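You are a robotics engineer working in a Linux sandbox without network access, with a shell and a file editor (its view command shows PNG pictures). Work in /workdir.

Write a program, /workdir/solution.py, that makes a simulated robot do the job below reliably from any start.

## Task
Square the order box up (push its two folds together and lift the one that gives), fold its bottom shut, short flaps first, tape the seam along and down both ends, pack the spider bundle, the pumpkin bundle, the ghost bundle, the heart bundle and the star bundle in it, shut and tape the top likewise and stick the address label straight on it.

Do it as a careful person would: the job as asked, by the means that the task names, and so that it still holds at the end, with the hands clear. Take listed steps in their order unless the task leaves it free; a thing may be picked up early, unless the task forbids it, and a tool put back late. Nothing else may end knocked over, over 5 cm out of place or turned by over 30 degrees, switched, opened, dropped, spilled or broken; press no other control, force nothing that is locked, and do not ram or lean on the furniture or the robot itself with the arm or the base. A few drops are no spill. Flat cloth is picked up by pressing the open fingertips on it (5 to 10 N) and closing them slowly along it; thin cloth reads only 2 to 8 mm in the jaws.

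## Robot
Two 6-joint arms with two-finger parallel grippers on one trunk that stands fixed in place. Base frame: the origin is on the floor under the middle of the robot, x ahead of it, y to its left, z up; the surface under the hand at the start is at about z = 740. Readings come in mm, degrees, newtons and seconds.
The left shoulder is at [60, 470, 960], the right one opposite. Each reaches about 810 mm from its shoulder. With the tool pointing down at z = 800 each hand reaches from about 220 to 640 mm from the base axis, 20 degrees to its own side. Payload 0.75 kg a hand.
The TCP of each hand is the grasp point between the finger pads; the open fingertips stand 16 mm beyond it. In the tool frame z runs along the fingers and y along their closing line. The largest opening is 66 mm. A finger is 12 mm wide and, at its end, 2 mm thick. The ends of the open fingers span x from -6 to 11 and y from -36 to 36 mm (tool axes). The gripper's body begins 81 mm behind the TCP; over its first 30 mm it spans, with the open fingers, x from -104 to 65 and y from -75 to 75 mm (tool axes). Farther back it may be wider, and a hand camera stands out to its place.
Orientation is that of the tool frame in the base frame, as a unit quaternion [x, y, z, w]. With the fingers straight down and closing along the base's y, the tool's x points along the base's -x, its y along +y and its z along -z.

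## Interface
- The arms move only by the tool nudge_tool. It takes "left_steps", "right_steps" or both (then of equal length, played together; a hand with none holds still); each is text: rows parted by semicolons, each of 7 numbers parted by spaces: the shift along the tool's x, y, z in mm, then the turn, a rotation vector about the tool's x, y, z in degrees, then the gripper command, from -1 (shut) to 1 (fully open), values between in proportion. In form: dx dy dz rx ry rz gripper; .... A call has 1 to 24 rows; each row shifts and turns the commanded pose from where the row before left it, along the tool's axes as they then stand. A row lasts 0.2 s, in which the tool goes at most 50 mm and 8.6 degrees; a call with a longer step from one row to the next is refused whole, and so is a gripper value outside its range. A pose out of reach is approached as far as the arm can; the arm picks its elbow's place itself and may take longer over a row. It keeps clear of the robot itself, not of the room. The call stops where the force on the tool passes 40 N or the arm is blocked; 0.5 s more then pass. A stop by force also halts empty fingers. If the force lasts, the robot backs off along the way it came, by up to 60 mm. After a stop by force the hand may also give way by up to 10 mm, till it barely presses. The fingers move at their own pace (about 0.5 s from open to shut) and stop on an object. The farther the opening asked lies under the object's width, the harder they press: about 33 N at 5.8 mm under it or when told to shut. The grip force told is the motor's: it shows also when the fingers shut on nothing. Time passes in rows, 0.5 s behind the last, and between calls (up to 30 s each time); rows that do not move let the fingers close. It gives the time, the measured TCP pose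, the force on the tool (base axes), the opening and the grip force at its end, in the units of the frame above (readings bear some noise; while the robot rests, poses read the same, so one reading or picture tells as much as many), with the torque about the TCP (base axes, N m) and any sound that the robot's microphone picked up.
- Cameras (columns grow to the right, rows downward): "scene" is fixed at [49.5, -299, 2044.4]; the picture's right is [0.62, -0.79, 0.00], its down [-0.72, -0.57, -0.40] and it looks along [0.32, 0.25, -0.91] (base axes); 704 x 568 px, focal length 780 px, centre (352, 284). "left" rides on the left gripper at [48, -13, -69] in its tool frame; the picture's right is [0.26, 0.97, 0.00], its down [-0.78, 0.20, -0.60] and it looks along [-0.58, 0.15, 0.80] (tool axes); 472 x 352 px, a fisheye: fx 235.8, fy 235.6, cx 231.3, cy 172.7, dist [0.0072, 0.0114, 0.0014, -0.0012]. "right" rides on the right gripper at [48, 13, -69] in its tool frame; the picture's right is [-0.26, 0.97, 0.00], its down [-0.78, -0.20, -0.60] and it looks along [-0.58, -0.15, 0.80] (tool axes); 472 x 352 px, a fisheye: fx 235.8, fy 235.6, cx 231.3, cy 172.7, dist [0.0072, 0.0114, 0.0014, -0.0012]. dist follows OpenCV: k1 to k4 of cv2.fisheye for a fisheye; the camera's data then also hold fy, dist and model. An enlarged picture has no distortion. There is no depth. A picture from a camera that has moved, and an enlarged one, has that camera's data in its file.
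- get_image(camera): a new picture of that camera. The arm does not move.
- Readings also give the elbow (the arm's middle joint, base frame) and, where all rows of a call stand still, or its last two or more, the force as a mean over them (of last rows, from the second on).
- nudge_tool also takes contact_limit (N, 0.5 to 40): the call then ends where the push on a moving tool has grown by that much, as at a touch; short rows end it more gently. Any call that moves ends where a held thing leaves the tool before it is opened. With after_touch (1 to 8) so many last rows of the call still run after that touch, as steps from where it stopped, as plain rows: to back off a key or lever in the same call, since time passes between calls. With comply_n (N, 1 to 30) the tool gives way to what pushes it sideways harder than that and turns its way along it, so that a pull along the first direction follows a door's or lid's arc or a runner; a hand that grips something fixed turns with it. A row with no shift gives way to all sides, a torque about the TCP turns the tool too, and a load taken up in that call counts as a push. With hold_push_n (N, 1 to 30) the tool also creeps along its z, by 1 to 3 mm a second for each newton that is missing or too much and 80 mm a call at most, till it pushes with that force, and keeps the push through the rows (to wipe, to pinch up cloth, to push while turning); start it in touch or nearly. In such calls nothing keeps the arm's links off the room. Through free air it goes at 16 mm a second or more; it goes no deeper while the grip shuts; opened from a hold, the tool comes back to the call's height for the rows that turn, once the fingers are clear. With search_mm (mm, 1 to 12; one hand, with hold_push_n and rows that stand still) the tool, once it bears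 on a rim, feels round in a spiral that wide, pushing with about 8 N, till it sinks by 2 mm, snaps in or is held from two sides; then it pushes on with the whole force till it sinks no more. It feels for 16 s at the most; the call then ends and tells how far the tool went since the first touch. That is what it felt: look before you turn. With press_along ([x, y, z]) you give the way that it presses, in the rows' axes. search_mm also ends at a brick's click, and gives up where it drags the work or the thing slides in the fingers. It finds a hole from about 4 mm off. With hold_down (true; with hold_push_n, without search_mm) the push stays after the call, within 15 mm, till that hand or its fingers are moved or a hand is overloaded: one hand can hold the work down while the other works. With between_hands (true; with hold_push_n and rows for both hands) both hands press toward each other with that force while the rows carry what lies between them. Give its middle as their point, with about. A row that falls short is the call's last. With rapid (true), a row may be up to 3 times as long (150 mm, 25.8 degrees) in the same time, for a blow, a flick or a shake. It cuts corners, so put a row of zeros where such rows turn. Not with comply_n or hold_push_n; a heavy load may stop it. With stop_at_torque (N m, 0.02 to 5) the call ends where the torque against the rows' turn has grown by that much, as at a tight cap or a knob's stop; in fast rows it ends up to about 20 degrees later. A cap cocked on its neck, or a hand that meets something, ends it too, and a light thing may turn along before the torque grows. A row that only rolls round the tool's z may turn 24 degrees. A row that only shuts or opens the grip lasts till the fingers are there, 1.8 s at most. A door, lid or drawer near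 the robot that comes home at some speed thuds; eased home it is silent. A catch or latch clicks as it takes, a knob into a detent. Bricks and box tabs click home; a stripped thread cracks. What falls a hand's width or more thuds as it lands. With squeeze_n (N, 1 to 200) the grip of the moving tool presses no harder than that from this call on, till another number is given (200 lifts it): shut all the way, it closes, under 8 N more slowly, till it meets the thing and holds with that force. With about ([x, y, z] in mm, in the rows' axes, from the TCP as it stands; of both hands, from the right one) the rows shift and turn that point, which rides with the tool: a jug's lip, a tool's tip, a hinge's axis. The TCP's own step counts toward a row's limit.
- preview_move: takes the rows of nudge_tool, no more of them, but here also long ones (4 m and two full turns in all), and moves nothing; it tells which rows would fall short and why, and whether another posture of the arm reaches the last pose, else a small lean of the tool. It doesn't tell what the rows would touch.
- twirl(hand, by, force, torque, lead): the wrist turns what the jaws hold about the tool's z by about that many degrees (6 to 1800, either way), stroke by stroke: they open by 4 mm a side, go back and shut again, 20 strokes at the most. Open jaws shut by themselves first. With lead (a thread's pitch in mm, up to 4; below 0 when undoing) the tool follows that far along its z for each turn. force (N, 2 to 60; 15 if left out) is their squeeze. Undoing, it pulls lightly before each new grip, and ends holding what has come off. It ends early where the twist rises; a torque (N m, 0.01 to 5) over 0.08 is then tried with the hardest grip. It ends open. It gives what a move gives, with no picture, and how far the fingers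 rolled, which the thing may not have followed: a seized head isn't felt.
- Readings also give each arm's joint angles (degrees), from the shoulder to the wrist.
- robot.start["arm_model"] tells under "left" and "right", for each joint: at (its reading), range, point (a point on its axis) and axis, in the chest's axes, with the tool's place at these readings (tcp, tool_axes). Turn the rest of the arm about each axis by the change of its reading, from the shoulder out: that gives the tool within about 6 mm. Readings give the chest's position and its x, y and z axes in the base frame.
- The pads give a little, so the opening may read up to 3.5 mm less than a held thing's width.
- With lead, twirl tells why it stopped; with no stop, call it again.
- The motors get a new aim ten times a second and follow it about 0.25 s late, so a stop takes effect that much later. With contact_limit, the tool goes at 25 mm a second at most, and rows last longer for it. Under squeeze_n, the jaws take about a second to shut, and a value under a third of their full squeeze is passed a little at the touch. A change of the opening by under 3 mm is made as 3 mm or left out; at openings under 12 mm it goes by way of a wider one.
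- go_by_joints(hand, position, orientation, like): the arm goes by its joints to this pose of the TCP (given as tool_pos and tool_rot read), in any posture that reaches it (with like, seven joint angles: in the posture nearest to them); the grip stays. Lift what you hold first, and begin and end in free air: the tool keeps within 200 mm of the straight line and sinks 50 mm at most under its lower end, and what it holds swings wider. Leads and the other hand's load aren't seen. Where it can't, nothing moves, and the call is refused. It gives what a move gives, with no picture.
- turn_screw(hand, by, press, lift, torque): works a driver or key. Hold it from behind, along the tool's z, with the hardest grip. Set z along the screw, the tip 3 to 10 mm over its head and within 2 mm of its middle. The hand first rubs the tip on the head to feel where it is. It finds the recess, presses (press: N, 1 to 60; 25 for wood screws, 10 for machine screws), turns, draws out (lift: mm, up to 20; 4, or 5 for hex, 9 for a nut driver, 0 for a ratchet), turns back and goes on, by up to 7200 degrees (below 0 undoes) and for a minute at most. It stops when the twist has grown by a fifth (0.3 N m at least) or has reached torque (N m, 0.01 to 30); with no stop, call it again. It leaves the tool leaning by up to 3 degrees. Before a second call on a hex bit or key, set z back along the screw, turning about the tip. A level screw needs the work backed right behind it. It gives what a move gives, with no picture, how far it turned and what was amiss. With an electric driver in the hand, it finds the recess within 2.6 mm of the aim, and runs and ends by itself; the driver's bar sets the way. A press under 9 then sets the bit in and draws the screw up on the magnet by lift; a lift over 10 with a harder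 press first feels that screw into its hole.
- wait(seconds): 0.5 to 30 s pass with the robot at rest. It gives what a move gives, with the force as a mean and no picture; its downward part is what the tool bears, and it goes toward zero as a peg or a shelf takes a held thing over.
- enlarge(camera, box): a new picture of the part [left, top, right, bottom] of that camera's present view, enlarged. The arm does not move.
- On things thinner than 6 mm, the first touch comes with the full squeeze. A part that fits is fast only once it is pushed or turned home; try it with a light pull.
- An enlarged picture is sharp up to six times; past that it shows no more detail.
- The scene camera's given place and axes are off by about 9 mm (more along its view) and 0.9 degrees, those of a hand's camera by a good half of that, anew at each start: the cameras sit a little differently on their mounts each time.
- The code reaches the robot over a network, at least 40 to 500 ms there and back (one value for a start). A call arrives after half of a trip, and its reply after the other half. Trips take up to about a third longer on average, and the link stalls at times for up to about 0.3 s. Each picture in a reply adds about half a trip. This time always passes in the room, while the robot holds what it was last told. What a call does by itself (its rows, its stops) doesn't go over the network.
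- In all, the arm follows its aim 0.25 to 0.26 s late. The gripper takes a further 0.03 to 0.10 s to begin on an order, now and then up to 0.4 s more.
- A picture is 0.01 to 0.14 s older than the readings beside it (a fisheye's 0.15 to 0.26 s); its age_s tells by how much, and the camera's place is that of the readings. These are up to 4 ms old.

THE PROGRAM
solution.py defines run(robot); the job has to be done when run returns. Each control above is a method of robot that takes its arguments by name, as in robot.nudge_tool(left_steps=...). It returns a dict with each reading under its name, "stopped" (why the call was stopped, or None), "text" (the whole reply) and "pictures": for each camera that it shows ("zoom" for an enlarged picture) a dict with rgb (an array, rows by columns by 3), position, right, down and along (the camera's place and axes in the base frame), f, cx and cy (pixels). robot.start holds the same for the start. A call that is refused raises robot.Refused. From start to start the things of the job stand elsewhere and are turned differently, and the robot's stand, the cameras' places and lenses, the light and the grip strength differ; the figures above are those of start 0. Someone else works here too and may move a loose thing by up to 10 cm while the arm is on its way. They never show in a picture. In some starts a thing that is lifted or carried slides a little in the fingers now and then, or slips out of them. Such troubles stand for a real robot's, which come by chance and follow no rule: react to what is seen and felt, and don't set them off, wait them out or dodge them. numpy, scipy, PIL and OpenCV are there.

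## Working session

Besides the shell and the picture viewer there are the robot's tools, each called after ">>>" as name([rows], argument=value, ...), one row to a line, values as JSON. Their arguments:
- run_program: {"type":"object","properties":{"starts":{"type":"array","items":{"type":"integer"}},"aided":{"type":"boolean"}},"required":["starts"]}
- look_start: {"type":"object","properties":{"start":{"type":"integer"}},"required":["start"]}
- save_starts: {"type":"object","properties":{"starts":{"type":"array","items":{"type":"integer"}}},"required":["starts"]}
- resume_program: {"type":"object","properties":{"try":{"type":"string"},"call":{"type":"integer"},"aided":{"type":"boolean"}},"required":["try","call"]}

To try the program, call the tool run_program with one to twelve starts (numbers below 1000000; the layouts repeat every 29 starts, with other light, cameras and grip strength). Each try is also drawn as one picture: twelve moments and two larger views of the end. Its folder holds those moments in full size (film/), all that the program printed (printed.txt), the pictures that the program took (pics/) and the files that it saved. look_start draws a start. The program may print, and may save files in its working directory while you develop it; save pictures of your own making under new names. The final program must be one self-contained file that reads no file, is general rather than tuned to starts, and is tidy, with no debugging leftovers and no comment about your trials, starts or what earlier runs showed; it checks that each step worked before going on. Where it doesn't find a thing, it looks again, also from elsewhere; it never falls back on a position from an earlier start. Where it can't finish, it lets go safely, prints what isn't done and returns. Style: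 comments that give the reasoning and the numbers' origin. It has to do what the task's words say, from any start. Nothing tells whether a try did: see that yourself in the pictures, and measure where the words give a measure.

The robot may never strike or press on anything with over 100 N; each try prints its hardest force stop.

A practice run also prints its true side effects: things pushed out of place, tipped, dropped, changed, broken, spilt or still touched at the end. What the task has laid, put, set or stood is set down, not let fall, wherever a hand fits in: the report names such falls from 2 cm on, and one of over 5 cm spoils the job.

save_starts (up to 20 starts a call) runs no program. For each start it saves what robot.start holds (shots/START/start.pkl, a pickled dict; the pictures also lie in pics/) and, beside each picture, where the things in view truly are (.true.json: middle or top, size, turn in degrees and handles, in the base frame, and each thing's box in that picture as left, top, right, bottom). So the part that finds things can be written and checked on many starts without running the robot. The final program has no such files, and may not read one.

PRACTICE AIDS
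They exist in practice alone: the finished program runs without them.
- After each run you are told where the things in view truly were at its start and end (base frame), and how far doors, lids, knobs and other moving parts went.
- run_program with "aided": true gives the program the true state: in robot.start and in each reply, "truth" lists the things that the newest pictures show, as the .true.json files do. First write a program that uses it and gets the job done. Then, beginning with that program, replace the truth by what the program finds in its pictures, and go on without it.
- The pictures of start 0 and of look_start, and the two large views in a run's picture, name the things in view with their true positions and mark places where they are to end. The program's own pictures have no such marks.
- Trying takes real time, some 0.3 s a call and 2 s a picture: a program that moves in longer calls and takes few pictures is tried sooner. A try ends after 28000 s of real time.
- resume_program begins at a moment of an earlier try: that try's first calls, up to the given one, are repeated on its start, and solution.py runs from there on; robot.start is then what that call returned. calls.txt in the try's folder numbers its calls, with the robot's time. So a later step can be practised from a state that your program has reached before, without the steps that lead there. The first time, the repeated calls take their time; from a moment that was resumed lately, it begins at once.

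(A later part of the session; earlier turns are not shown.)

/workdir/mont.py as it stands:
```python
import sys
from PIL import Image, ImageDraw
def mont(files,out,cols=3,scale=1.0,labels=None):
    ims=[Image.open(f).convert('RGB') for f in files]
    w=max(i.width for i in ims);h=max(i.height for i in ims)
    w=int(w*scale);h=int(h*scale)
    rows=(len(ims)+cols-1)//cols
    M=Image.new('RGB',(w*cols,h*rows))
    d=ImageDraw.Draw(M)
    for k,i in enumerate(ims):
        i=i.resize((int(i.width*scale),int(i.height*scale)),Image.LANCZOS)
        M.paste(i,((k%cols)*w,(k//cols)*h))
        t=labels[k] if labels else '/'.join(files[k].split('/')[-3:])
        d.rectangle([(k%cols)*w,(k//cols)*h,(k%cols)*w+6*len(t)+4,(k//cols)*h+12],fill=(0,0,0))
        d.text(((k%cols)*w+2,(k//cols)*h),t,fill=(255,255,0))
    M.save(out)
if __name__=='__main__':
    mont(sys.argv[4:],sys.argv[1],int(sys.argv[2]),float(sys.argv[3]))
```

```bash
cd /workdir
./lg 073_40 19 'to/travel' 170 | head -13; echo; ./lg 073_37 18 'to/travel' 170 | head -14; for s in 29 31 33 34 36 38 43 48 53 54; do echo $s $(./lg 073_$s 900 | grep -E "height|span" | cut -d' ' -f2-); done
```

```text
66 fit s ok 186 0.94 s1 [361.9 3.2 -89.3] shear 32 [-1. 1. 1. 2.] | true front [363. -1. 742.] yaw -90.0 tilt 0 b=149 l=31 r=31
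67 square_up/raise_walls l [367 112 740] err [3. -1.3 -0. ] F [-2 6 0] w 0 | r [364 -144 890] err [0.7 -0.9 1. ] F [-2 -6 3] w 0
68 square_up/raise_walls l [367 112 740] err [3.4 -1.2 0.1] F [-3 8 0] w 0 | r [363 -144 890] err [-0.5 -8.4 -1.3] F [-1 -10 16] w 0
69 square_up/raise_walls l [364 234 871] err [1.6 0.3 0.7] F [3 -1 -1] w 0 | r [362 -97 893] err [-0.8 -5.7 -0.1] F [1 -4 16] w 0
70 peek front [365. -4. 742.] yaw -90.0 tilt 0 b=85 l=95 r=95
72 square_up/raise_walls r [363 16 849] err [1.2 -7. 1.5] F [-5 -10 15] w 0
73 peek front [366. 16. 742.] yaw -91.0 tilt 0 b=45 r=135
73 height 109.1
74 square_up/raise_walls r [359 -115 886] err [-4. -3.4 -8. ] F [3 4 -1] w 0
75 square_up/raise_walls r [361 -176 959] err [-3.4 -3.6 -4.8] F [4 4 -1] w 0
77 fit s+r BAD 220 0.16 s4 [361.9 3.2 -89.3] shear 85 [-1. 1. 1. 2.] | true front [361. -168. 789.] yaw -91.0 tilt 25 b=80 r=100
80 fit s BAD 286 0.00 s0 [361.9 3.2 -89.3] shear 10 [-1. 1. 1. 2.] | true front [324. -532. 794.] yaw -115.0 tilt 27 b=123 r=57
80 fit s BAD 213 0.00 s0 [361.9 3.2 -89.3] shear 30 [-1. 1. 1. 2.] | true front [324. -532. 794.] yaw -115.0 tilt 27 b=123 r=57

67 <lambda>/open_folds l [422 -97 739] err [7. -2.8 0.2] F [-5 31 6] w 0 | r [402 -451 819] err [-4.8 7.2 9.4] F [-1 -18 6] w 0
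68 peek front [419. -210. 742.] yaw -93.0 tilt 0 b=149 l=31 r=31
68 span [374.9 374. 373.7 371. ] 10.4
69 fit s ok 167 0.95 s2 [414.6 -210.5 -92.8] shear 33 [1. -0. -1. 1.] | true front [419. -210. 742.] yaw -93.0 tilt 0 b=149 l=31 r=31
70 square_up/raise_walls l [424 -99 740] err [1.7 -1.9 0.3] F [-4 10 0] w 0 | r [405 -357 891] err [-2.6 -0.4 -1.1] F [-1 -4 -2] w 0
71 square_up/raise_walls l [425 -99 740] err [2.2 -2.3 0.3] F [-1 8 2] w 0 | r [405 -357 891] err [-2.5 -7.9 -2.9] F [2 -9 8] w 0
72 square_up/raise_walls l [427 22 862] err [-1.1 -1.2 -7.1] F [4 -4 -1] w 0 | r [399 -307 882] err [-11.3 -2.7 -14.3] F [-4 -2 0] w 0
73 peek front [411. -116. 747.] yaw -93.0 tilt 3 b=124 l=56 r=56
75 square_up/raise_walls r [414 -186 852] err [-1.7 4.9 0.6] F [0 1 7] w 0
76 peek front [415. -180. 743.] yaw -92.0 tilt 1 b=45 r=135
76 height 108.2
77 square_up/raise_walls r [406 -325 895] err [-3. 0.2 -1.8] F [4 1 -1] w 0
78 square_up/raise_walls r [405 -385 967] err [-0.8 0.7 0. ] F [0 1 -3] w 0
80 fit s+r ok 159 0.75 s2 [409.8 -289.2 -93.9] shear 91 [1. -0. -1. 2.] | true front [413. -299. 780.] yaw -93.0 tilt 20 b=103 r=77
29 span [381. 380.2 380.4 380.4] 8.6 height 109.3
31 span [374.6 373.3 373.2 373.5] -0.7 span [374.1 373.4 373.1 371.1] 10.1 height 111.0
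33 span [370.2 368.6 368.6 366.9] 10.7 height 110.4
34 span [373.5 371.7 371.8 370.4] 9.6 height 112.3
36 span [374.7 373.6 373.4 371.7] 9.3 height 111.9
38 span [374.5 373.1 372.7 370.5] 12.4 height 110.1
43 span [372.4 371.7 371.7 369.8] 10.2 height 110.8
48 span [371.1 370.5 370.4 368.4] 11.0 height 112.6
53 span [349.5 323.6 294.3 291. ] 5.8 span [370.7 369.4 369.7 367.3] 10.4 height 105.2
54 span [369.8 370.5 370.8 370.5] -0.3 span [370.2 369.9 370.1 368.2] 13.6 height 89.8
```

```bash
cd /workdir && ls runs/073_start40/pics | tail -12 | tr '\n' ' '; python3 mont.py v/a.png 4 0.55 $(ls runs/073_start40/pics/*.png | tail -5 | head -4) $(ls runs/073_start37/pics/*.png | tail -6 | head -4)
```

```text
084_zoom.json 084_zoom.png 089_scene.json 089_scene.png 093_scene.json 093_scene.png 096_zoom.json 096_zoom.png 097_right.json 097_right.png 101_scene.json 101_scene.png 
```

View /workdir/v/a.png

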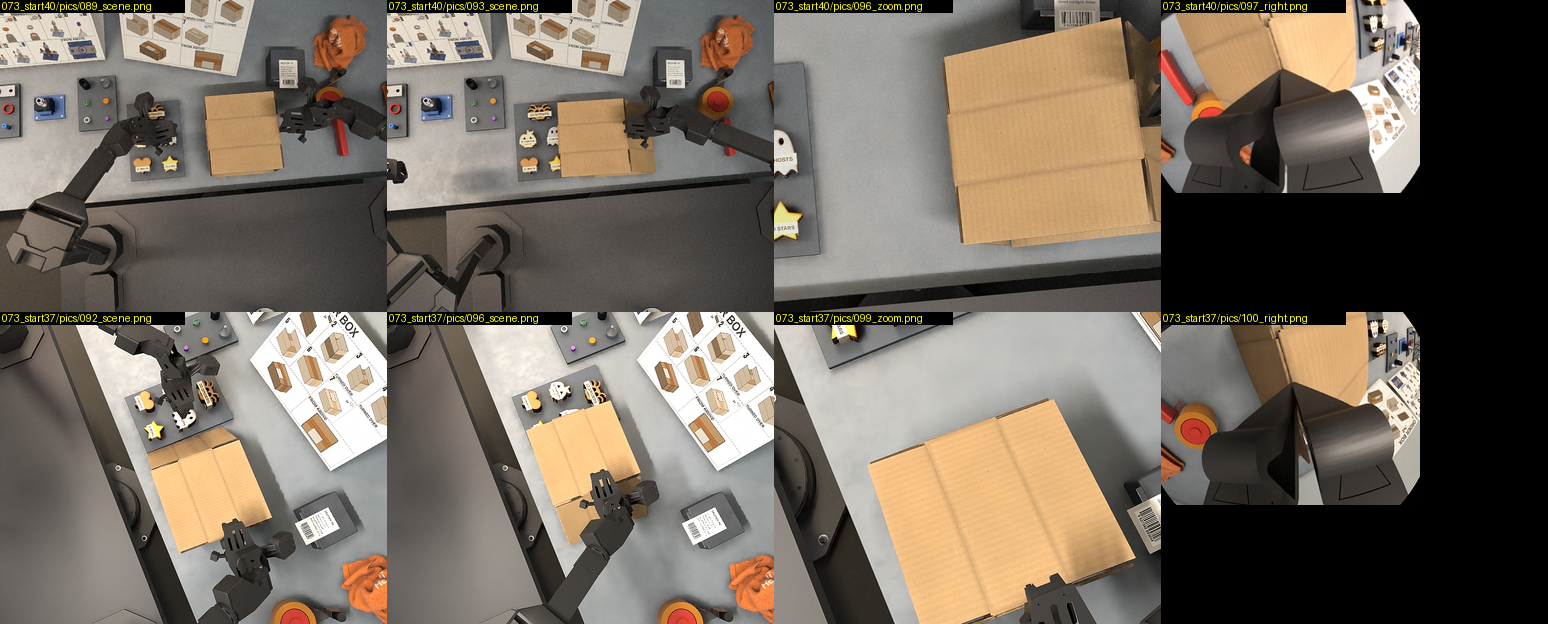

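```bash
cd /workdir; wc -l src/*.py dev/hooks.py; cat src/1_base.py
```

```text
   211 src/1_base.py
   432 src/2_vision.py
   266 src/3_motion.py
   131 src/4_things.py
   203 src/5_poses.py
   845 src/6_job.py
   114 dev/hooks.py
  2202 total
import contextlib
import copy
import itertools
import math
import re
from typing import NamedTuple

import cv2
import numpy as np
from scipy.spatial.transform import Rotation

X, Y, Z = np.eye(3)
ZERO = np.zeros(3)
HANDS = ('left', 'right')
TABLE = 740.0


class Trouble(Exception):
    """A step did not go as planned."""


class OutOfReach(Trouble):
    """No posture of the arm gives a pose; nothing has moved."""


# ---------------------------------------------------------------- geometry

def norm(v):
    return np.linalg.norm(v, axis=-1)


def unit(v):
    v = np.asarray(v, float)
    return v / norm(v)[..., None]


def sin(deg):
    return np.sin(np.radians(deg))


def cos(deg):
    return np.cos(np.radians(deg))


def wrap(deg, period=360):
    return (deg + period / 2) % period - period / 2


def heading(deg):
    return np.array([cos(deg), sin(deg), 0.0])


def yaw_of(v):
    return math.degrees(math.atan2(v[1], v[0]))


def level(v):
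    return np.asarray(v, float) * [1, 1, 0]


def turn(vector):
    """The rotation matrix of a rotation vector."""
    return cv2.Rodrigues(np.radians(np.asarray(vector, float)))[0]


def turn_of(R):
    """The rotation vector of a rotation matrix."""
    return np.degrees(Rotation.from_matrix(R).as_rotvec())


def spin(axis, deg):
    """Rotation matrices about the coordinate axis 0, 1 or 2, for any array of angles."""
    i, j = (axis + 1) % 3, (axis + 2) % 3
    R = np.zeros(np.shape(deg) + (3, 3))
    R[..., axis, axis] = 1
    R[..., i, i] = R[..., j, j] = cos(deg)
    R[..., j, i], R[..., i, j] = sin(deg), -sin(deg)
    return R


def frame(z, x=None, y=None):
    """Tool axes with the fingers along z, and x or y as near as may be to the one given."""
    z = unit(z)
    y = unit(np.cross(z, x if y is None else np.cross(y, z)))
    return np.column_stack([np.cross(y, z), y, z])


def leaning(*leans):
    """The fingers' direction when the wrist leans from the vertical by (level direction, angle) pairs."""
    return unit(-Z - sum(d * sin(a) / cos(a) for d, a in leans))


class Pose(NamedTuple):
    """A pose of the point between the fingertips, the opening (None: as it is) and the push to exert."""
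    p: np.ndarray
    R: np.ndarray
    gap: float = None
    push: np.ndarray = ZERO

    def moved(self, shift):
        return self._replace(p=self.p + shift)

    def but(self, **changes):
        return self._replace(**changes)

    def toward(self, other, t):
        return Pose(self.p + (other.p - self.p) * t, self.R @ turn(t * turn_of(self.R.T @ other.R)),
                    self.gap if other.gap is None else other.gap, self.push + (other.push - self.push) * t)

    def steps_to(self, other, mm, deg):
        return math.ceil(max(norm(other.p - self.p) / mm, norm(turn_of(self.R.T @ other.R)) / deg, 1))


class Solids(NamedTuple):
    """Cuboids: their middles, axes and half sizes."""
    middle: np.ndarray
    axes: np.ndarray
    half: np.ndarray

    @staticmethod
    def of(items):
        return Solids(*(np.array(column, float) for column in zip(*items)))

    def placed(self, p, R):
        return Solids(p + self.middle @ R.T, R @ self.axes, self.half)

    def plus(self, other):
        return Solids(*(np.concatenate(pair) for pair in zip(self, other)))

    def footprints(self):
        corners = np.array([[1, 1, 0], [1, -1, 0], [-1, -1, 0], [-1, 1, 0]])
        return [(middle + corners * half @ axes.T)[:, :2] for middle, axes, half in zip(*self)]

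    def distance(self, points):
        """From each point to the nearest cuboid; below 0 inside."""
        out = np.abs((points.reshape(-1, 3) - self.middle[:, None]) @ self.axes) - self.half[:, None]
        return (norm(np.maximum(out, 0)) + np.minimum(out.max(-1), 0)).min(0).reshape(points.shape[:-1])

    def depth(self, eye, rays):
        """How far each ray goes to the first cuboid; infinite if it misses them all."""
        start = (eye - self.middle)[:, None] @ self.axes
        along = rays.reshape(-1, 3) @ self.axes + 1e-12
        a, b = (-self.half[:, None] - start) / along, (self.half[:, None] - start) / along
        enter, leave = np.minimum(a, b).max(-1), np.maximum(a, b).min(-1)
        return np.where((enter < leave) & (enter > 0), enter, np.inf).min(0).reshape(rays.shape[:-1])


# ---------------------------------------------------------------- the arms' build

# Lengths and ranges as robot.start["arm_model"] gives them. The fingertips are 16 mm beyond the TCP.
SIDE = {'left': 1, 'right': -1}
SHOULDER = {hand: np.array([60.0, 470.0 * SIDE[hand], 960.0]) for hand in HANDS}
UPPER_ARM, FOREARM, TIP, HAND = np.array([60.0, 0.0, 300.0]), 300.0, 16.0, 215.7
# The wrist's bend is kept on its positive side: rows that pass through zero there shift the command.
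RANGE = np.array([[-175, 175], [-104, 70], [2, 178], [-175, 175], [6, 126], [-175, 175]], float)
TOOL_AXES = spin(1, 90)
OPEN = 66.0


def links(hand, q):
    """Elbow, wrist, fingertip and tool axes for any array of six joint angles."""
    s = -SIDE[hand]
    upper = spin(2, s * q[..., 0]) @ spin(1, q[..., 1])
    lower = upper @ spin(1, q[..., 2] - 90)
    R = lower @ spin(0, s * q[..., 3]) @ spin(1, q[..., 4]) @ spin(0, s * q[..., 5]) @ TOOL_AXES
    elbow = SHOULDER[hand] + upper @ UPPER_ARM
    wrist = elbow + FOREARM * lower[..., 0]
    return elbow, wrist, wrist + HAND * R[..., 2], R


def forward(hand, q):
    return Pose(*links(hand, q)[2:])


def inverse(hand, pose):
    """The joint angles for a pose, or None where the arm is too short (5 mm are kept in hand)."""
    s, upper, offset = -SIDE[hand], norm(UPPER_ARM), yaw_of(UPPER_ARM[[2, 0]])
    w = pose.p - HAND * pose.R[:, 2] - SHOULDER[hand]
    d = norm(w)
    if not 120 < d < upper + FOREARM - 5:
        return None
    q1 = math.degrees(math.acos(w[2] / d) - math.acos((upper ** 2 + d * d - FOREARM ** 2) / (2 * upper * d))) - offset
    q2 = 180 + offset - math.degrees(math.acos((upper ** 2 + FOREARM ** 2 - d * d) / (2 * upper * FOREARM)))
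    M = (spin(2, yaw_of(w)) @ spin(1, q1 + q2 - 90)).T @ pose.R @ TOOL_AXES.T
    return np.array([s * yaw_of(w), q1, q2, s * yaw_of([-M[2, 0], M[1, 0]]),
                     math.degrees(math.acos(np.clip(M[0, 0], -1, 1))), s * yaw_of([M[0, 2], M[0, 1]])])


def spare(q):
    """Degrees to the nearest end of a joint's range."""
    return -math.inf if q is None else float(np.minimum(q - RANGE[:, 0], RANGE[:, 1] - q).min())


# The hand as balls (x, y, z, radius; tool axes, from the fingertips), after the spans in its description:
# a finger (y from its pad), then the rail, the fisheye camera, the second camera, motor and wrist.
FINGER_BALLS = np.array([[0, 1, -5, 6], [2, 5, -18, 9], [5, 10, -34, 12], [7, 16, -52, 17], [9, 18, -76, 20]], float)
BODY_BALLS = np.array([[0, y, -119, 23] for y in (-53, -26, 0, 26, 53)]
                      + [[46, 0, -94, 25], [-45, 0, -145, 18], [-86, 0, -132, 26], [0, 0, -155, 40], [0, 0, -212, 40]], float)


def balls(hand, q, gap, load=None):
    """Middles and radii of balls that cover the arm, its hand and what that holds."""
    elbow, wrist, p, R = links(hand, q)
    finger = FINGER_BALLS + [0, gap / 2, 0, 0]
    tool = np.vstack([finger, finger * [1, -1, 1, 1], BODY_BALLS] + ([] if load is None else [load]))
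    t = np.linspace(0.14, 1, 7)[:, None]
    arm = [a[..., None, :] + (b - a)[..., None, :] * t for a, b in ((wrist, elbow), (elbow, SHOULDER[hand]))]
    middles = np.concatenate([p[..., None, :] + tool[:, :3] @ np.swapaxes(R, -1, -2), *arm], axis=-2)
    return middles, np.r_[tool[:, 3], [38] * 7, [52] * 7]
```

```bash
cd /workdir; cat src/3_motion.py
```

```text
# ---------------------------------------------------------------- moving

# The joints are soft. From comparing commands with readings: each stays behind its command by a dead band
# (degrees), sags under the arm's weight (degrees), and gives way to a load by its stiffness (N m / rad).
DEAD_BAND = np.array([0.13, 0.92, 0.5, 0.2, 0.2, 0.35])
SAG = np.array([0.0, 0.85, 0.3, 0.0, 0.1, 0.0])
STIFFNESS = np.array([150.0, 265.0, 170.0, 70.0, 40.0, 12.0])
# Corners of a finger (tool axes, from the tip of its pad), to tell where it shows in its own camera.
FINGER_HULL = np.array([[x, y, z] for z, xs, back in ((1, (-7, 7), 4), (-46, (-9, 24), 22), (-64, (-10, 31), 42), (-101, (-12, 42), 50))
                        for x in xs for y in (-1, back)], float)
# A hand camera's place, and the middle of what it sees past the fingers (tool axes, from the fingertips).
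CAMERA = {hand: (np.array([48, -13 * side, -85]), unit([-0.4, 0.1 * side, 0.9])) for hand, side in SIDE.items()}


class Row(NamedTuple):
    """One step of an arm: the pose meant, its joint readings, the lead over friction, and the pose commanded."""
    aim: Pose
    joints: np.ndarray
    lead: np.ndarray
    command: Pose


class Arm:
    def __init__(self, hand, rig, reply):
        self.hand, self.rig = hand, rig
        self.load = None            # balls round what it holds
        self.contact = ZERO         # where it pushes, in the tool's axes from the fingertips
        self.read(reply)
        self.restart(self.width)

    def read(self, reply):
        R = Rotation.from_quat(reply[self.hand + '_tool_rot']).as_matrix()
        q = np.delete(np.array(reply[self.hand + '_joint angles'], float), 2)
        # The pose is told more finely than the joints.
        fine = inverse(self.hand, Pose(reply[self.hand + '_tool_pos'] + TIP * R[:, 2], R))
        self.q = fine if fine is not None and np.abs(fine - q).max() < 0.3 else q
        self.width = reply[self.hand + '_width']
        self.force = np.array(reply[self.hand + '_wrist_force'], float)

    def restart(self, gap, sag=SAG):
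        """Take the command, which is never told, to be what holds the arm where it is."""
        self.sag = SAG.copy()
        self.row = Row(self.pose.but(gap=gap), self.q, np.zeros(6), forward(self.hand, self.q - sag))

    @property
    def pose(self):
        return self.rig.tool(self.hand, self.q)

    @property
    def aim(self):
        """The last pose asked for, by the newest estimate of the rig."""
        return self.rig.tool(self.hand, self.row.joints).but(gap=self.row.aim.gap, push=self.row.aim.push)

    def balls(self, q=None, gap=None):
        return balls(self.hand, (self.q if q is None else q) + self.rig.x[Rig.PART[self.hand][:6]],
                     self.row.aim.gap if gap is None else gap, self.load)

    def reaches(self, *poses, degrees=5):
        joints = [self.rig.joints(self.hand, pose) for pose in poses]
        return all(spare(q) > degrees for q in joints) and (np.abs(np.diff(joints, axis=0)) < 120).all()

    def row_to(self, aim, last, q=None):
        """Command beyond the aim by the dead band, against the sag, and by what the push will bend the arm."""
        q = self.rig.joints(self.hand, aim) if q is None else q
        if spare(q) < 1.5 or np.abs(q - last.joints).max() > 90:
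            raise OutOfReach(f'the {self.hand} hand cannot get to {aim.p.round()}')
        lead = np.clip(last.lead + 8 * (q - last.joints), -DEAD_BAND, DEAD_BAND)
        _, _, p, R = links(self.hand, q + 0.01 * np.eye(7, 6))
        point = p + R @ self.contact
        torque = (point[:6] - point[6]) @ aim.push / 1000 / math.radians(0.01)
        return Row(aim, q, lead, forward(self.hand, q + lead - self.sag + np.degrees(torque / STIFFNESS)))

    def learn(self):
        """After a move through free air, what is left between aim and reading is sag."""
        self.sag = self.sag + 0.8 * (self.q - self.row.joints)
        if np.abs(self.sag - SAG).max() > 3.5:
            self.restart(self.row.aim.gap)


class Stopped(Trouble):
    """The robot ended a call early, by force or because something left the fingers."""


class Motion:
    """Both arms, moved in true coordinates."""

    def __init__(self, robot, rig):
        self.robot, self.rig = robot, rig
        self.arm = {hand: Arm(hand, rig, robot.start) for hand in HANDS}
        self.overview = View('scene', robot.start['pictures']['scene'])
        self.sounds = []
        self.random = np.random.default_rng(0)

    def call(self, name, **arguments):
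        reply = getattr(self.robot, name)(**arguments)
        if 'left_tool_pos' in reply:
            for arm in self.arm.values():
                arm.read(reply)
        self.sounds += re.findall(r'heard: (.*)', reply['text'])
        return reply

    def go(self, mm=25, deg=6, rest=0, touching=False, **paths):
        """Move one hand or both in straight lines through a pose or a list of poses, by so many mm and degrees a row."""
        paths = {hand: [path] if isinstance(path, Pose) else path for hand, path in paths.items()}
        rows = {hand: [self.arm[hand].row._replace(aim=self.arm[hand].aim)] for hand in paths}
        for goals in zip(*paths.values()):
            starts = [rows[hand][-1].aim for hand in paths]
            # A push grows by 5 N a row at the most.
            n = max(max(a.steps_to(b, mm, deg), math.ceil(norm(b.push - a.push) / 5)) for a, b in zip(starts, goals))
            for hand, a, b in zip(paths, starts, goals):
                for k in range(1, n + 1):
                    rows[hand].append(self.arm[hand].row_to(a.toward(b, k / n), rows[hand][-1]))
        self.play({hand: path[1:] + path[-1:] * rest for hand, path in rows.items()}, touching)

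    def play(self, paths, touching):
        """Send rows, split where a step would pass the robot's limits of 50 mm and 8.6 degrees."""
        steps, last = [], {hand: self.arm[hand].row for hand in paths}
        for rows in zip(*paths.values()):
            n = max(last[hand].command.steps_to(row.command, 45, 8.4) for hand, row in zip(paths, rows))
            steps += [{hand: row._replace(command=last[hand].command.toward(row.command, k / n))
                       for hand, row in zip(paths, rows)} for k in range(1, n + 1)]
            last = steps[-1]
        for first in range(0, len(steps), 24):
            text = {hand: [] for hand in paths}
            for step in steps[first:first + 24]:
                for hand, row in step.items():
                    a, b = self.arm[hand].row.command, row.command
                    shift = a.R.T @ (b.p - a.p - TIP * (b.R[:, 2] - a.R[:, 2]))
                    grip = np.clip(2 * row.aim.gap / OPEN - 1, -1, 1)
                    text[hand].append(' '.join(f'{v:.3f}' for v in (*shift, *turn_of(a.R.T @ b.R), grip)))
                    self.arm[hand].row = row
            reply = self.call('nudge_tool', **{hand + '_steps': '; '.join(rows) for hand, rows in text.items()})
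            if reply['stopped']:
                for hand in paths:
                    self.arm[hand].restart(self.arm[hand].row.aim.gap, sag=0)
                raise Stopped(reply['stopped'])
        if not touching:
            for hand in paths:
                self.arm[hand].learn()

    def settle(self, *hands, mm=1.5):
        """Take up what the last move through free air has left over. A joint that went too far backs off and comes
        again from the same side: turning it round would bring in its friction twice, and that is not known so well."""
        for _ in range(3):
            paths = {}
            for arm in (self.arm[hand] for hand in hands):
                if norm(arm.pose.p - arm.aim.p) > mm:
                    row, need = arm.row._replace(aim=arm.aim), arm.row.joints - arm.q
                    over = (row.lead * need < 0) & (np.abs(row.lead) > 0.7 * DEAD_BAND)
                    row = row._replace(lead=np.where(over, row.lead, np.clip(row.lead + 8 * need, -DEAD_BAND, DEAD_BAND)))
                    back = arm.row_to(row.aim, row, row.joints - 0.3 * over * np.sign(row.lead))
                    paths[arm.hand] = [back, back, *[arm.row_to(row.aim, back, row.joints)] * 2]
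            if paths:
                self.play(paths, False)

    def feel_down(self, **poses):
        """From these poses, lower the hands by small steps until each bears on something. Friction alone shows as 3 N."""
        for _ in range(7):
            self.go(mm=5, touching=True, **poses)
            poses = {hand: pose.moved(-2.5 * Z) for hand, pose in poses.items() if self.arm[hand].force[2] < 8}
            if not poses:
                return
        raise Trouble('the fingers meet nothing')

    def grip(self, **gaps):
        """Open or shut, and give the fingers their half second and the 0.4 s by which they may start late."""
        self.go(rest=3, touching=True, **{hand: self.arm[hand].aim.but(gap=gap) for hand, gap in gaps.items()})

    def clearance(self, hand, q, things, gap=None):
        """For each posture, the least gap from the arm to the things and to the other arm."""
        middles, radii = self.arm[hand].balls(q, gap)
        others, other_radii = self.arm['right' if hand == 'left' else 'left'].balls()
        between = (norm(middles[..., None, :] - others) - other_radii).min(-1) - 15
        return (np.minimum(things.distance(middles[..., :-3, :]), between[..., :-3]) - radii[:-3]).min(-1)

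    def route(self, hand, goal, things, gap):
        """Joint postures from here to the goal that keep clear of the things: straight, else by one or two random stops."""
        start = self.arm[hand].row.joints
        ends = self.clearance(hand, np.array([start, goal]), things, gap)

        def line(a, b):
            return np.linspace(a, b, int(np.abs((b - a) / [2, 2, 2.5, 4, 4, 5]).max()) + 2)[1:]

        def clear(path):
            # 25 mm are kept, but near the ends no more than these have.
            away = [np.abs((path - end) * [1, 1, 1, 0.4, 0.5, 0.2]).max(1) for end in (start, goal)]
            need = np.minimum(25, np.minimum(ends[0] - 3 + away[0], ends[1] - 3 + away[1]))
            return (self.clearance(hand, path, things, gap) > need).all()

        def by(*stops):
            points = [start, *stops, goal]
            return np.vstack([line(a, b) for a, b in zip(points, points[1:])])

        def stop(near, scale):
            raised = near + scale * (self.random.normal(size=6) * [15, 10, 12, 20, 15, 20] + [0, -12, -8, 0, 0, 0])
            return np.clip(raised, RANGE[:, 0] + 5, RANGE[:, 1] - 5)

        if clear(by()):
            return by()
        for scale in (0.4, 0.7, 1.0, 1.5, 2.0):
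            tries = [by(stop(start + (goal - start) * self.random.random(), scale)) for _ in range(25)]
            tries += [by(stop(start, scale), stop(goal, scale)) for _ in range(25)]
            for path in sorted(tries, key=len):
                if clear(path):
                    return path
        raise OutOfReach(f'the {hand} hand finds no free way')

    def travel(self, hand, pose, things, pace=2):
        """Go to a pose by the joints, round the things. The path has a posture every 2 degrees; pace of them make a row."""
        arm, goal = self.arm[hand], self.rig.joints(hand, pose)
        if spare(goal) < 2:
            raise OutOfReach(f'the {hand} hand cannot get to {pose.p.round()}')
        gap = arm.row.aim.gap if pose.gap is None else pose.gap
        rows = [arm.row]
        for q in self.route(hand, goal, things, max(gap, arm.row.aim.gap))[::-pace][::-1]:
            rows.append(arm.row_to(self.rig.tool(hand, q).but(gap=gap), rows[-1], q))
        self.play({hand: rows[1:] + rows[-1:]}, False)

    def vantage(self, hand, target, distance, things, wish=None, steep=40):
        """A free pose whose camera looks down on the target, at least so steeply.

        Of many drawn by lot it takes the one nearest to the wished wrist angles, else to the present posture.
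        """
        camera, sight = CAMERA[hand]
        found = []
        for R in Rotation.random(3000, random_state=1).as_matrix():
            if (R @ sight)[2] < -sin(steep) and R[2, 2] < -0.3:
                pose = Pose(target - R @ (camera + distance * sight), R, OPEN)
                q = self.rig.joints(hand, pose)
                if spare(q) > 8:
                    cost = norm((q - self.arm[hand].q) * [2, 2, 2, 1, 1, 0.6]) if wish is None else norm(q[3:] - wish)
                    found.append((cost, q, pose))
        for _, q, pose in sorted(found, key=lambda item: item[0]):
            if self.clearance(hand, q, things, OPEN) > 30:
                return pose
        raise OutOfReach(f'the {hand} hand finds no place to look at {target.round()} from')

    def view(self, camera, around=None, masked=HANDS):
        """A picture, with the robot's parts masked out. Around a point, the scene camera's is enlarged to 520 mm."""
        if camera == 'scene' and around is not None:
            whole = self.overview
            middle = whole.pixels(around, self.rig.eye(whole))
            half = 260 * whole.focal[0] / norm(around - whole.told.p) * np.array([1, 0.81])
            middle = np.clip(middle, half, whole.free.shape[::-1] - half)
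            reply = self.call('enlarge', camera=camera, box=[round(v) for v in (*(middle - half), *(middle + half))])
        else:
            reply = self.call('get_image', camera=camera)
        view = View(camera, next(iter(reply['pictures'].values())))
        if camera != 'scene':
            arm = self.arm[camera]
            view.joints, read = arm.q, forward(camera, arm.q)
            view.play = 0.06 * norm(arm.aim.push)       # under a push the links flex beyond what the motors tell
            for side in (-1, 1):
                corners = (FINGER_HULL + [0, arm.width / 2, 0]) * [1, side, 1]
                edges = corners[:, None, None] + (corners[None, :, None] - corners[:, None, None]) * np.linspace(0, 1, 6)[:, None]
                view.hide(read.p + edges.reshape(-1, 3) @ read.R.T, 13)
            if arm.load is not None:
                view.hide_balls(read.p + arm.load[:, :3] @ read.R.T, arm.load[:, 3] + 8)
            view.free[view.rays(np.stack(np.indices(view.free.shape)[::-1], axis=-1)) @ view.told.R[:, 2] < cos(58)] = 0
        view.eye = self.rig.eye(view)
        for hand in set(masked) - {camera}:
            middles, radii = self.arm[hand].balls()
            view.hide_balls(middles, radii + 14)
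        return view
```

```bash
cd /workdir; cat src/5_poses.py
```

```text
# ---------------------------------------------------------------- where the hands go, in the box's own terms

class Site(NamedTuple):
    """A point of the box, with u along its long walls (to the robot's right) and e across (away from the robot)."""
    c: np.ndarray
    u: np.ndarray
    e: np.ndarray

    @staticmethod
    def of(place, z):
        return Site(np.array([*place[:2], z]), heading(place[2]), heading(place[2] + 90))

    def at(self, u, e, z):
        return self.c + u * self.u + e * self.e + z * Z


def on_flat_box(place, hand, u, e, lean):
    """Shut fingertips on the flat box. The wrist leans toward its shoulder as far as the reach asks for."""
    spot = Site.of(place, TABLE).at(u, e, 9)
    back = unit(level(SHOULDER[hand] - spot))
    return Pose(spot, frame(leaning((back, lean)), x=back), 0)


def at_folds(flat, out, up, push=0):
    """Shut fingertips at the two folds of the flat box. They lean outward, so that an edge of each, which the
    fold can turn on, bears on it: flat pads would hold the fold shut."""
    return {'left': Pose(flat.at(-HALF_LONG - out, 0, up[0]), frame(leaning((-flat.u, 27.5)), y=-flat.u), 0, push * flat.u),
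            'right': Pose(flat.at(HALF_LONG + 2 * HALF_WIDE + out, 0, up[1]), frame(leaning((flat.u, 26)), y=-flat.u), 0,
                          -push * flat.u)}


def at_rising_fold(flat, shear, push=ZERO):
    """The right hand at the fold that rises, on its arc about the lower corner. Its tip sits in the notch between the
    two walls' edges. That closes past square, so the tip then goes ahead, onto the upper wall."""
    ahead = np.interp(shear, (96, 125), (0, 22))
    corner = flat.at(HALF_LONG + 2 * HALF_WIDE * cos(shear) - ahead, 0, CARD + 2 * HALF_WIDE * sin(shear))
    return at_folds(flat, 0, (0, 0))['right'].but(p=corner, push=push)


def on_upper_flap(middle, rolled, depth, dip, slant):
    """Fingers over and under the lying tube's upper near flap, with the tube rolled by so much toward standing.
    They dip against the flap's plane, and come in at a slant within it."""
    roll = turn(-rolled * middle.u)
    way = turn(-dip * middle.u) @ (middle.e * cos(slant) - middle.u * sin(slant))
    spot = -(LONG_HINGE + FLAP - depth) * middle.e + (HALF_WIDE + CARD / 2) * Z
    return Pose(middle.c + roll @ spot, roll @ frame(way, y=turn(-dip * middle.u) @ -Z))


def standing_up(middle, stand, slant, t):
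    """The hand at that flap, the part t of the way from where the tube's middle lies to 40 mm over where it shall stand."""
    site = Site.of(middle + (stand - middle) * t, TABLE + (LONG_HINGE + FLAP - 1.5) * sin(90 * t) + (HALF_WIDE + CARD) * cos(90 * t) + 40)
    return on_upper_flap(site, 90 * t, 30, 12 - 20 * t, slant)


def astride_short_flaps(top, angle, radius):
    """Fingers on both sides of each short flap, both flaps leaning toward the left by that angle."""
    way = Z * cos(angle) - top.u * sin(angle)
    return {hand: Pose(top.at(-side * (HALF_LONG + CARD / 2), 0, 0) + radius * way, frame(-way, x=-top.e))
            for hand, side in SIDE.items()}


def on_short_flap(top, hand, angle, off=0):
    """A shut fingertip on the outside of a short flap, or so far off it. The hand leans away from the other one and
    toward the robot, which keeps its rail and second camera off the long flaps. The push is the crease's: it bends
    with 16 N mm a degree, and by 35 degrees it has begun to yield."""
    inward = top.u * SIDE[hand]
    radius = np.interp(angle, (60, 110), (50, 40))
    way, face = Z * cos(angle) + inward * sin(angle), Z * sin(angle) - inward * cos(angle)
    force = 0 if off else np.interp(angle, (30, 60, 130), (0, 4, 9))
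    return Pose(top.at(-SIDE[hand] * (HALF_LONG + CARD / 2), 28, 0) + radius * way + (5 + off) * face,
                frame(leaning((-inward, np.interp(angle, (0, 40), (35, 17))), (-top.e, 18)), x=-top.e), 0, -force * face)


def between_short_flaps(top, up, gap):
    """Fingers in the gap between the short flaps: opened there, their backs hold both flaps down."""
    return Pose(top.at(0, 3, up), frame(-Z, x=-top.e), gap)


def on_long_flap(top, hand, angle, up=0, force=0):
    """A shut finger laid from outside over a long flap's edge: the far one for the left hand, the near one for the
    right. Pressed down, its sloping back sends the flap inward, and the push goes into the table instead of sliding
    the light box. As the flap sinks, the hand steepens and draws back until its tip is on the flap's face: across the
    seam it would be caught by the other flap."""
    side = SIDE[hand]
    slope, over = np.interp(angle, (30, 42, 65, 90), (10, 15, 28, 45)), np.interp(angle, (42, 62), (22, 0))
    radius = np.interp(angle, (62, 80), (FLAP, FLAP - 14))
    along, slant = (-92, 32) if hand == 'left' else (30, 25)
    ahead = spin(2, slant) @ (-side * top.e)
    way, under = ahead * cos(slope) - Z * sin(slope), -ahead * sin(slope) - Z * cos(slope)
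    edge = top.at(along, side * (HALF_WIDE + CARD / 2 - radius * sin(angle)), CARD + radius * cos(angle) + up)
    return Pose(edge + over * way - (2 + 0.44 * over) * under, frame(way, x=side * np.cross(ahead, Z)), 0, -force * Z)


def across_seam(top, up, force=0):
    """The open left fingers on both long flaps, leaning back so that the gun can come near."""
    return Pose(top.at(-20, 0, 8 + up), frame(leaning((-top.u, 42)), x=-Z), OPEN, -force * Z)


def beside_seam(top, up, force=0):
    """The open left fingers on the far long flap, leaning away from the gun's way."""
    return Pose(top.at(-10, 56, 6 + up), frame(leaning((top.e, 38), (-top.u, 15)), x=-top.e), OPEN, -force * Z)


def at_handle(gun, up=0):
    """Fingers at the gun's handle, as near to the heavy roll as they fit."""
    site = Site.of(gun, TABLE + 5)
    return Pose(site.at(32, 0, up), frame(-Z, x=site.u))


# Lifted, the gun swings in the fingers until its handle lies against the hand: its pose in the tool's axes.
HANG = 47.5
HANGING = Pose(np.array([-5, 5, -44.0]), np.array([[cos(HANG), 0, sin(HANG)], [0, -1, 0], [sin(HANG), 0, -cos(HANG)]]).T)


def gun_balls(grasp):
    return np.column_stack([grasp.p + GUN_BALLS[:, :3] @ grasp.R.T, GUN_BALLS[:, 3]])


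def with_roller(top, grasp, u, z, lean=8, push=(0, 0), skew=(0, 0)):
    """The pose that has the roller's axis at (u, z) from the middle of the shut flaps' surface. The handle stands up
    from it and leans by so much toward the left, which is the way that the gun goes."""
    gun = np.column_stack([top.u * sin(lean) - Z * cos(lean), top.u * cos(lean) + Z * sin(lean), -top.e])
    R = turn(skew[0] * top.u + skew[1] * Z) @ gun @ grasp.R.T
    return Pose(top.at(u, 0, 1.5 * CARD + z) - R @ (grasp.p + grasp.R @ ROLLER), R, 0, push[0] * top.u + push[1] * Z)


def laying_gun(gun, hang):
    """The hand on its arc about the gun's nose, which rests on the table while the gun swings back to level."""
    reach = ROLLER[0] - 32
    return at_handle(gun, reach * sin(hang)).moved(reach * (1 - cos(hang)) * heading(gun[2]))


# The box's outer corner from its middle, and the angle of the diagonal to its length.
CORNER = np.array([HALF_LONG, HALF_WIDE]) + CARD
DIAGONAL = yaw_of(CORNER)


def at_corners(site, slope=50, rolled=0, out=0, force=0):
    """Open fingers astride the far left and the near right corner: only the pads have any grip on the card.

    The box is rolled by so much about that diagonal. The hands swing about their fingertips meanwhile, so that they
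    slope down to it before the half turn and after it.
    """
    diagonal, way = heading(yaw_of(site.u) - DIAGONAL), heading(yaw_of(site.u) - 50)
    roll, slope = turn(rolled * diagonal), slope * cos(rolled)
    tips = OPEN / 2 * (sin(50) * site.u - cos(50) * site.e) - (4 + out) * way
    return {hand: Pose(site.c - side * (norm(CORNER) * diagonal - roll @ tips),
                       roll @ frame(side * way * cos(slope) - Z * sin(slope), x=Z), OPEN, side * force * diagonal)
            for hand, side in SIDE.items()}


def turning_over(old, new):
    """The way on which the box is lifted from one place, rolled over and landed at another, as (site, slope, rolled).

    The corners are taken about where it balances, 99 mm up before and 67 mm up after. It rolls where both hands have
    the most play in their joints, and so high that its flaps, which swing 173 mm wide, pass over the things.
    """
    start, high, end = np.r_[old, TABLE + 99], np.array([385, -105, -60, TABLE + 245]), np.r_[new + [0, 0, 2 * DIAGONAL], TABLE + 67]
    path = [(start + (high - start) * [t, t, t, min(1, 2 * t + 0.2)], 0) for t in np.linspace(0, 1, 9)]
    path += [(high, rolled) for rolled in range(10, 181, 10)]
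    path += [(high + (end - high) * [t, t, t, 0.8 * t * t], 180) for t in np.linspace(0, 1, 9)[1:]] + [(end, 180)]
    return [(Site.of(at[:3], at[3]), 32 if rolled < 90 else 52, rolled) for at, rolled in path]


# The hand is 169 mm broad across its two cameras and the box 150. So it goes in with its closing line along the box,
# leaning so far toward the small camera that the large one stays above the flaps. It takes a bundle leaning alike.
PACKING_LEAN, GRIP_DEPTH = 24, 13


def at_bundle(site, lean, tilt=0):
    """Fingers that close along u on a bundle whose top is at the site. The wrist leans toward e, and tilts toward u."""
    R = turn(tilt * site.e) @ frame(leaning((site.e, lean)), x=site.e)
    return Pose(site.at(0, 0, -GRIP_DEPTH), R, OPEN)


def in_slot(place, slot):
    """A bundle's lowest edge 5 mm over the box's floor. At the ends the hand tilts, for its rail to clear the wall."""
    column, row = slot
    tilt = 21 * column * row
    middle = Site.of(place, TABLE + 2 * CARD + 5 + BUNDLE_HEIGHT + 26 * abs(sin(tilt))).at(62 * column, 35 * row, 0)
    return at_bundle(Site.of([*middle[:2], place[2] + 90 + 90 * row], middle[2]), PACKING_LEAN, tilt)


def by_short_flaps(top, up=0):
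    """Fingers on both short flaps, to carry the open box. The left flap bends out, toward its far-off arm."""
    return {hand: astride_short_flaps(top, angle, 48 + up)[hand] for hand, angle in (('left', 25), ('right', 0))}


def pinching(label, u, up, slope=25, gap=0):
    """Fingers over and under a label, u from its middle along its length. The slope lifts the rail off what is below."""
    return Pose(label.at(u, 0, up), frame(label.u * cos(slope) - Z * sin(slope), y=Z), gap)


def label_site(top):
    """As the leaflet shows it: along the seam and beside it. The right hand brings it from the right."""
    return Site(top.at(0, 37, 1.5 * CARD), -top.u, -top.e)


def on_label(label, u, e, up=0, force=0):
    """The shut left fingers, leaning so far that only their slick side rubs on the label."""
    return Pose(label.at(u, e, 2 + up), frame(leaning((label.u, 35)), y=label.u), 0, -force * Z)
```

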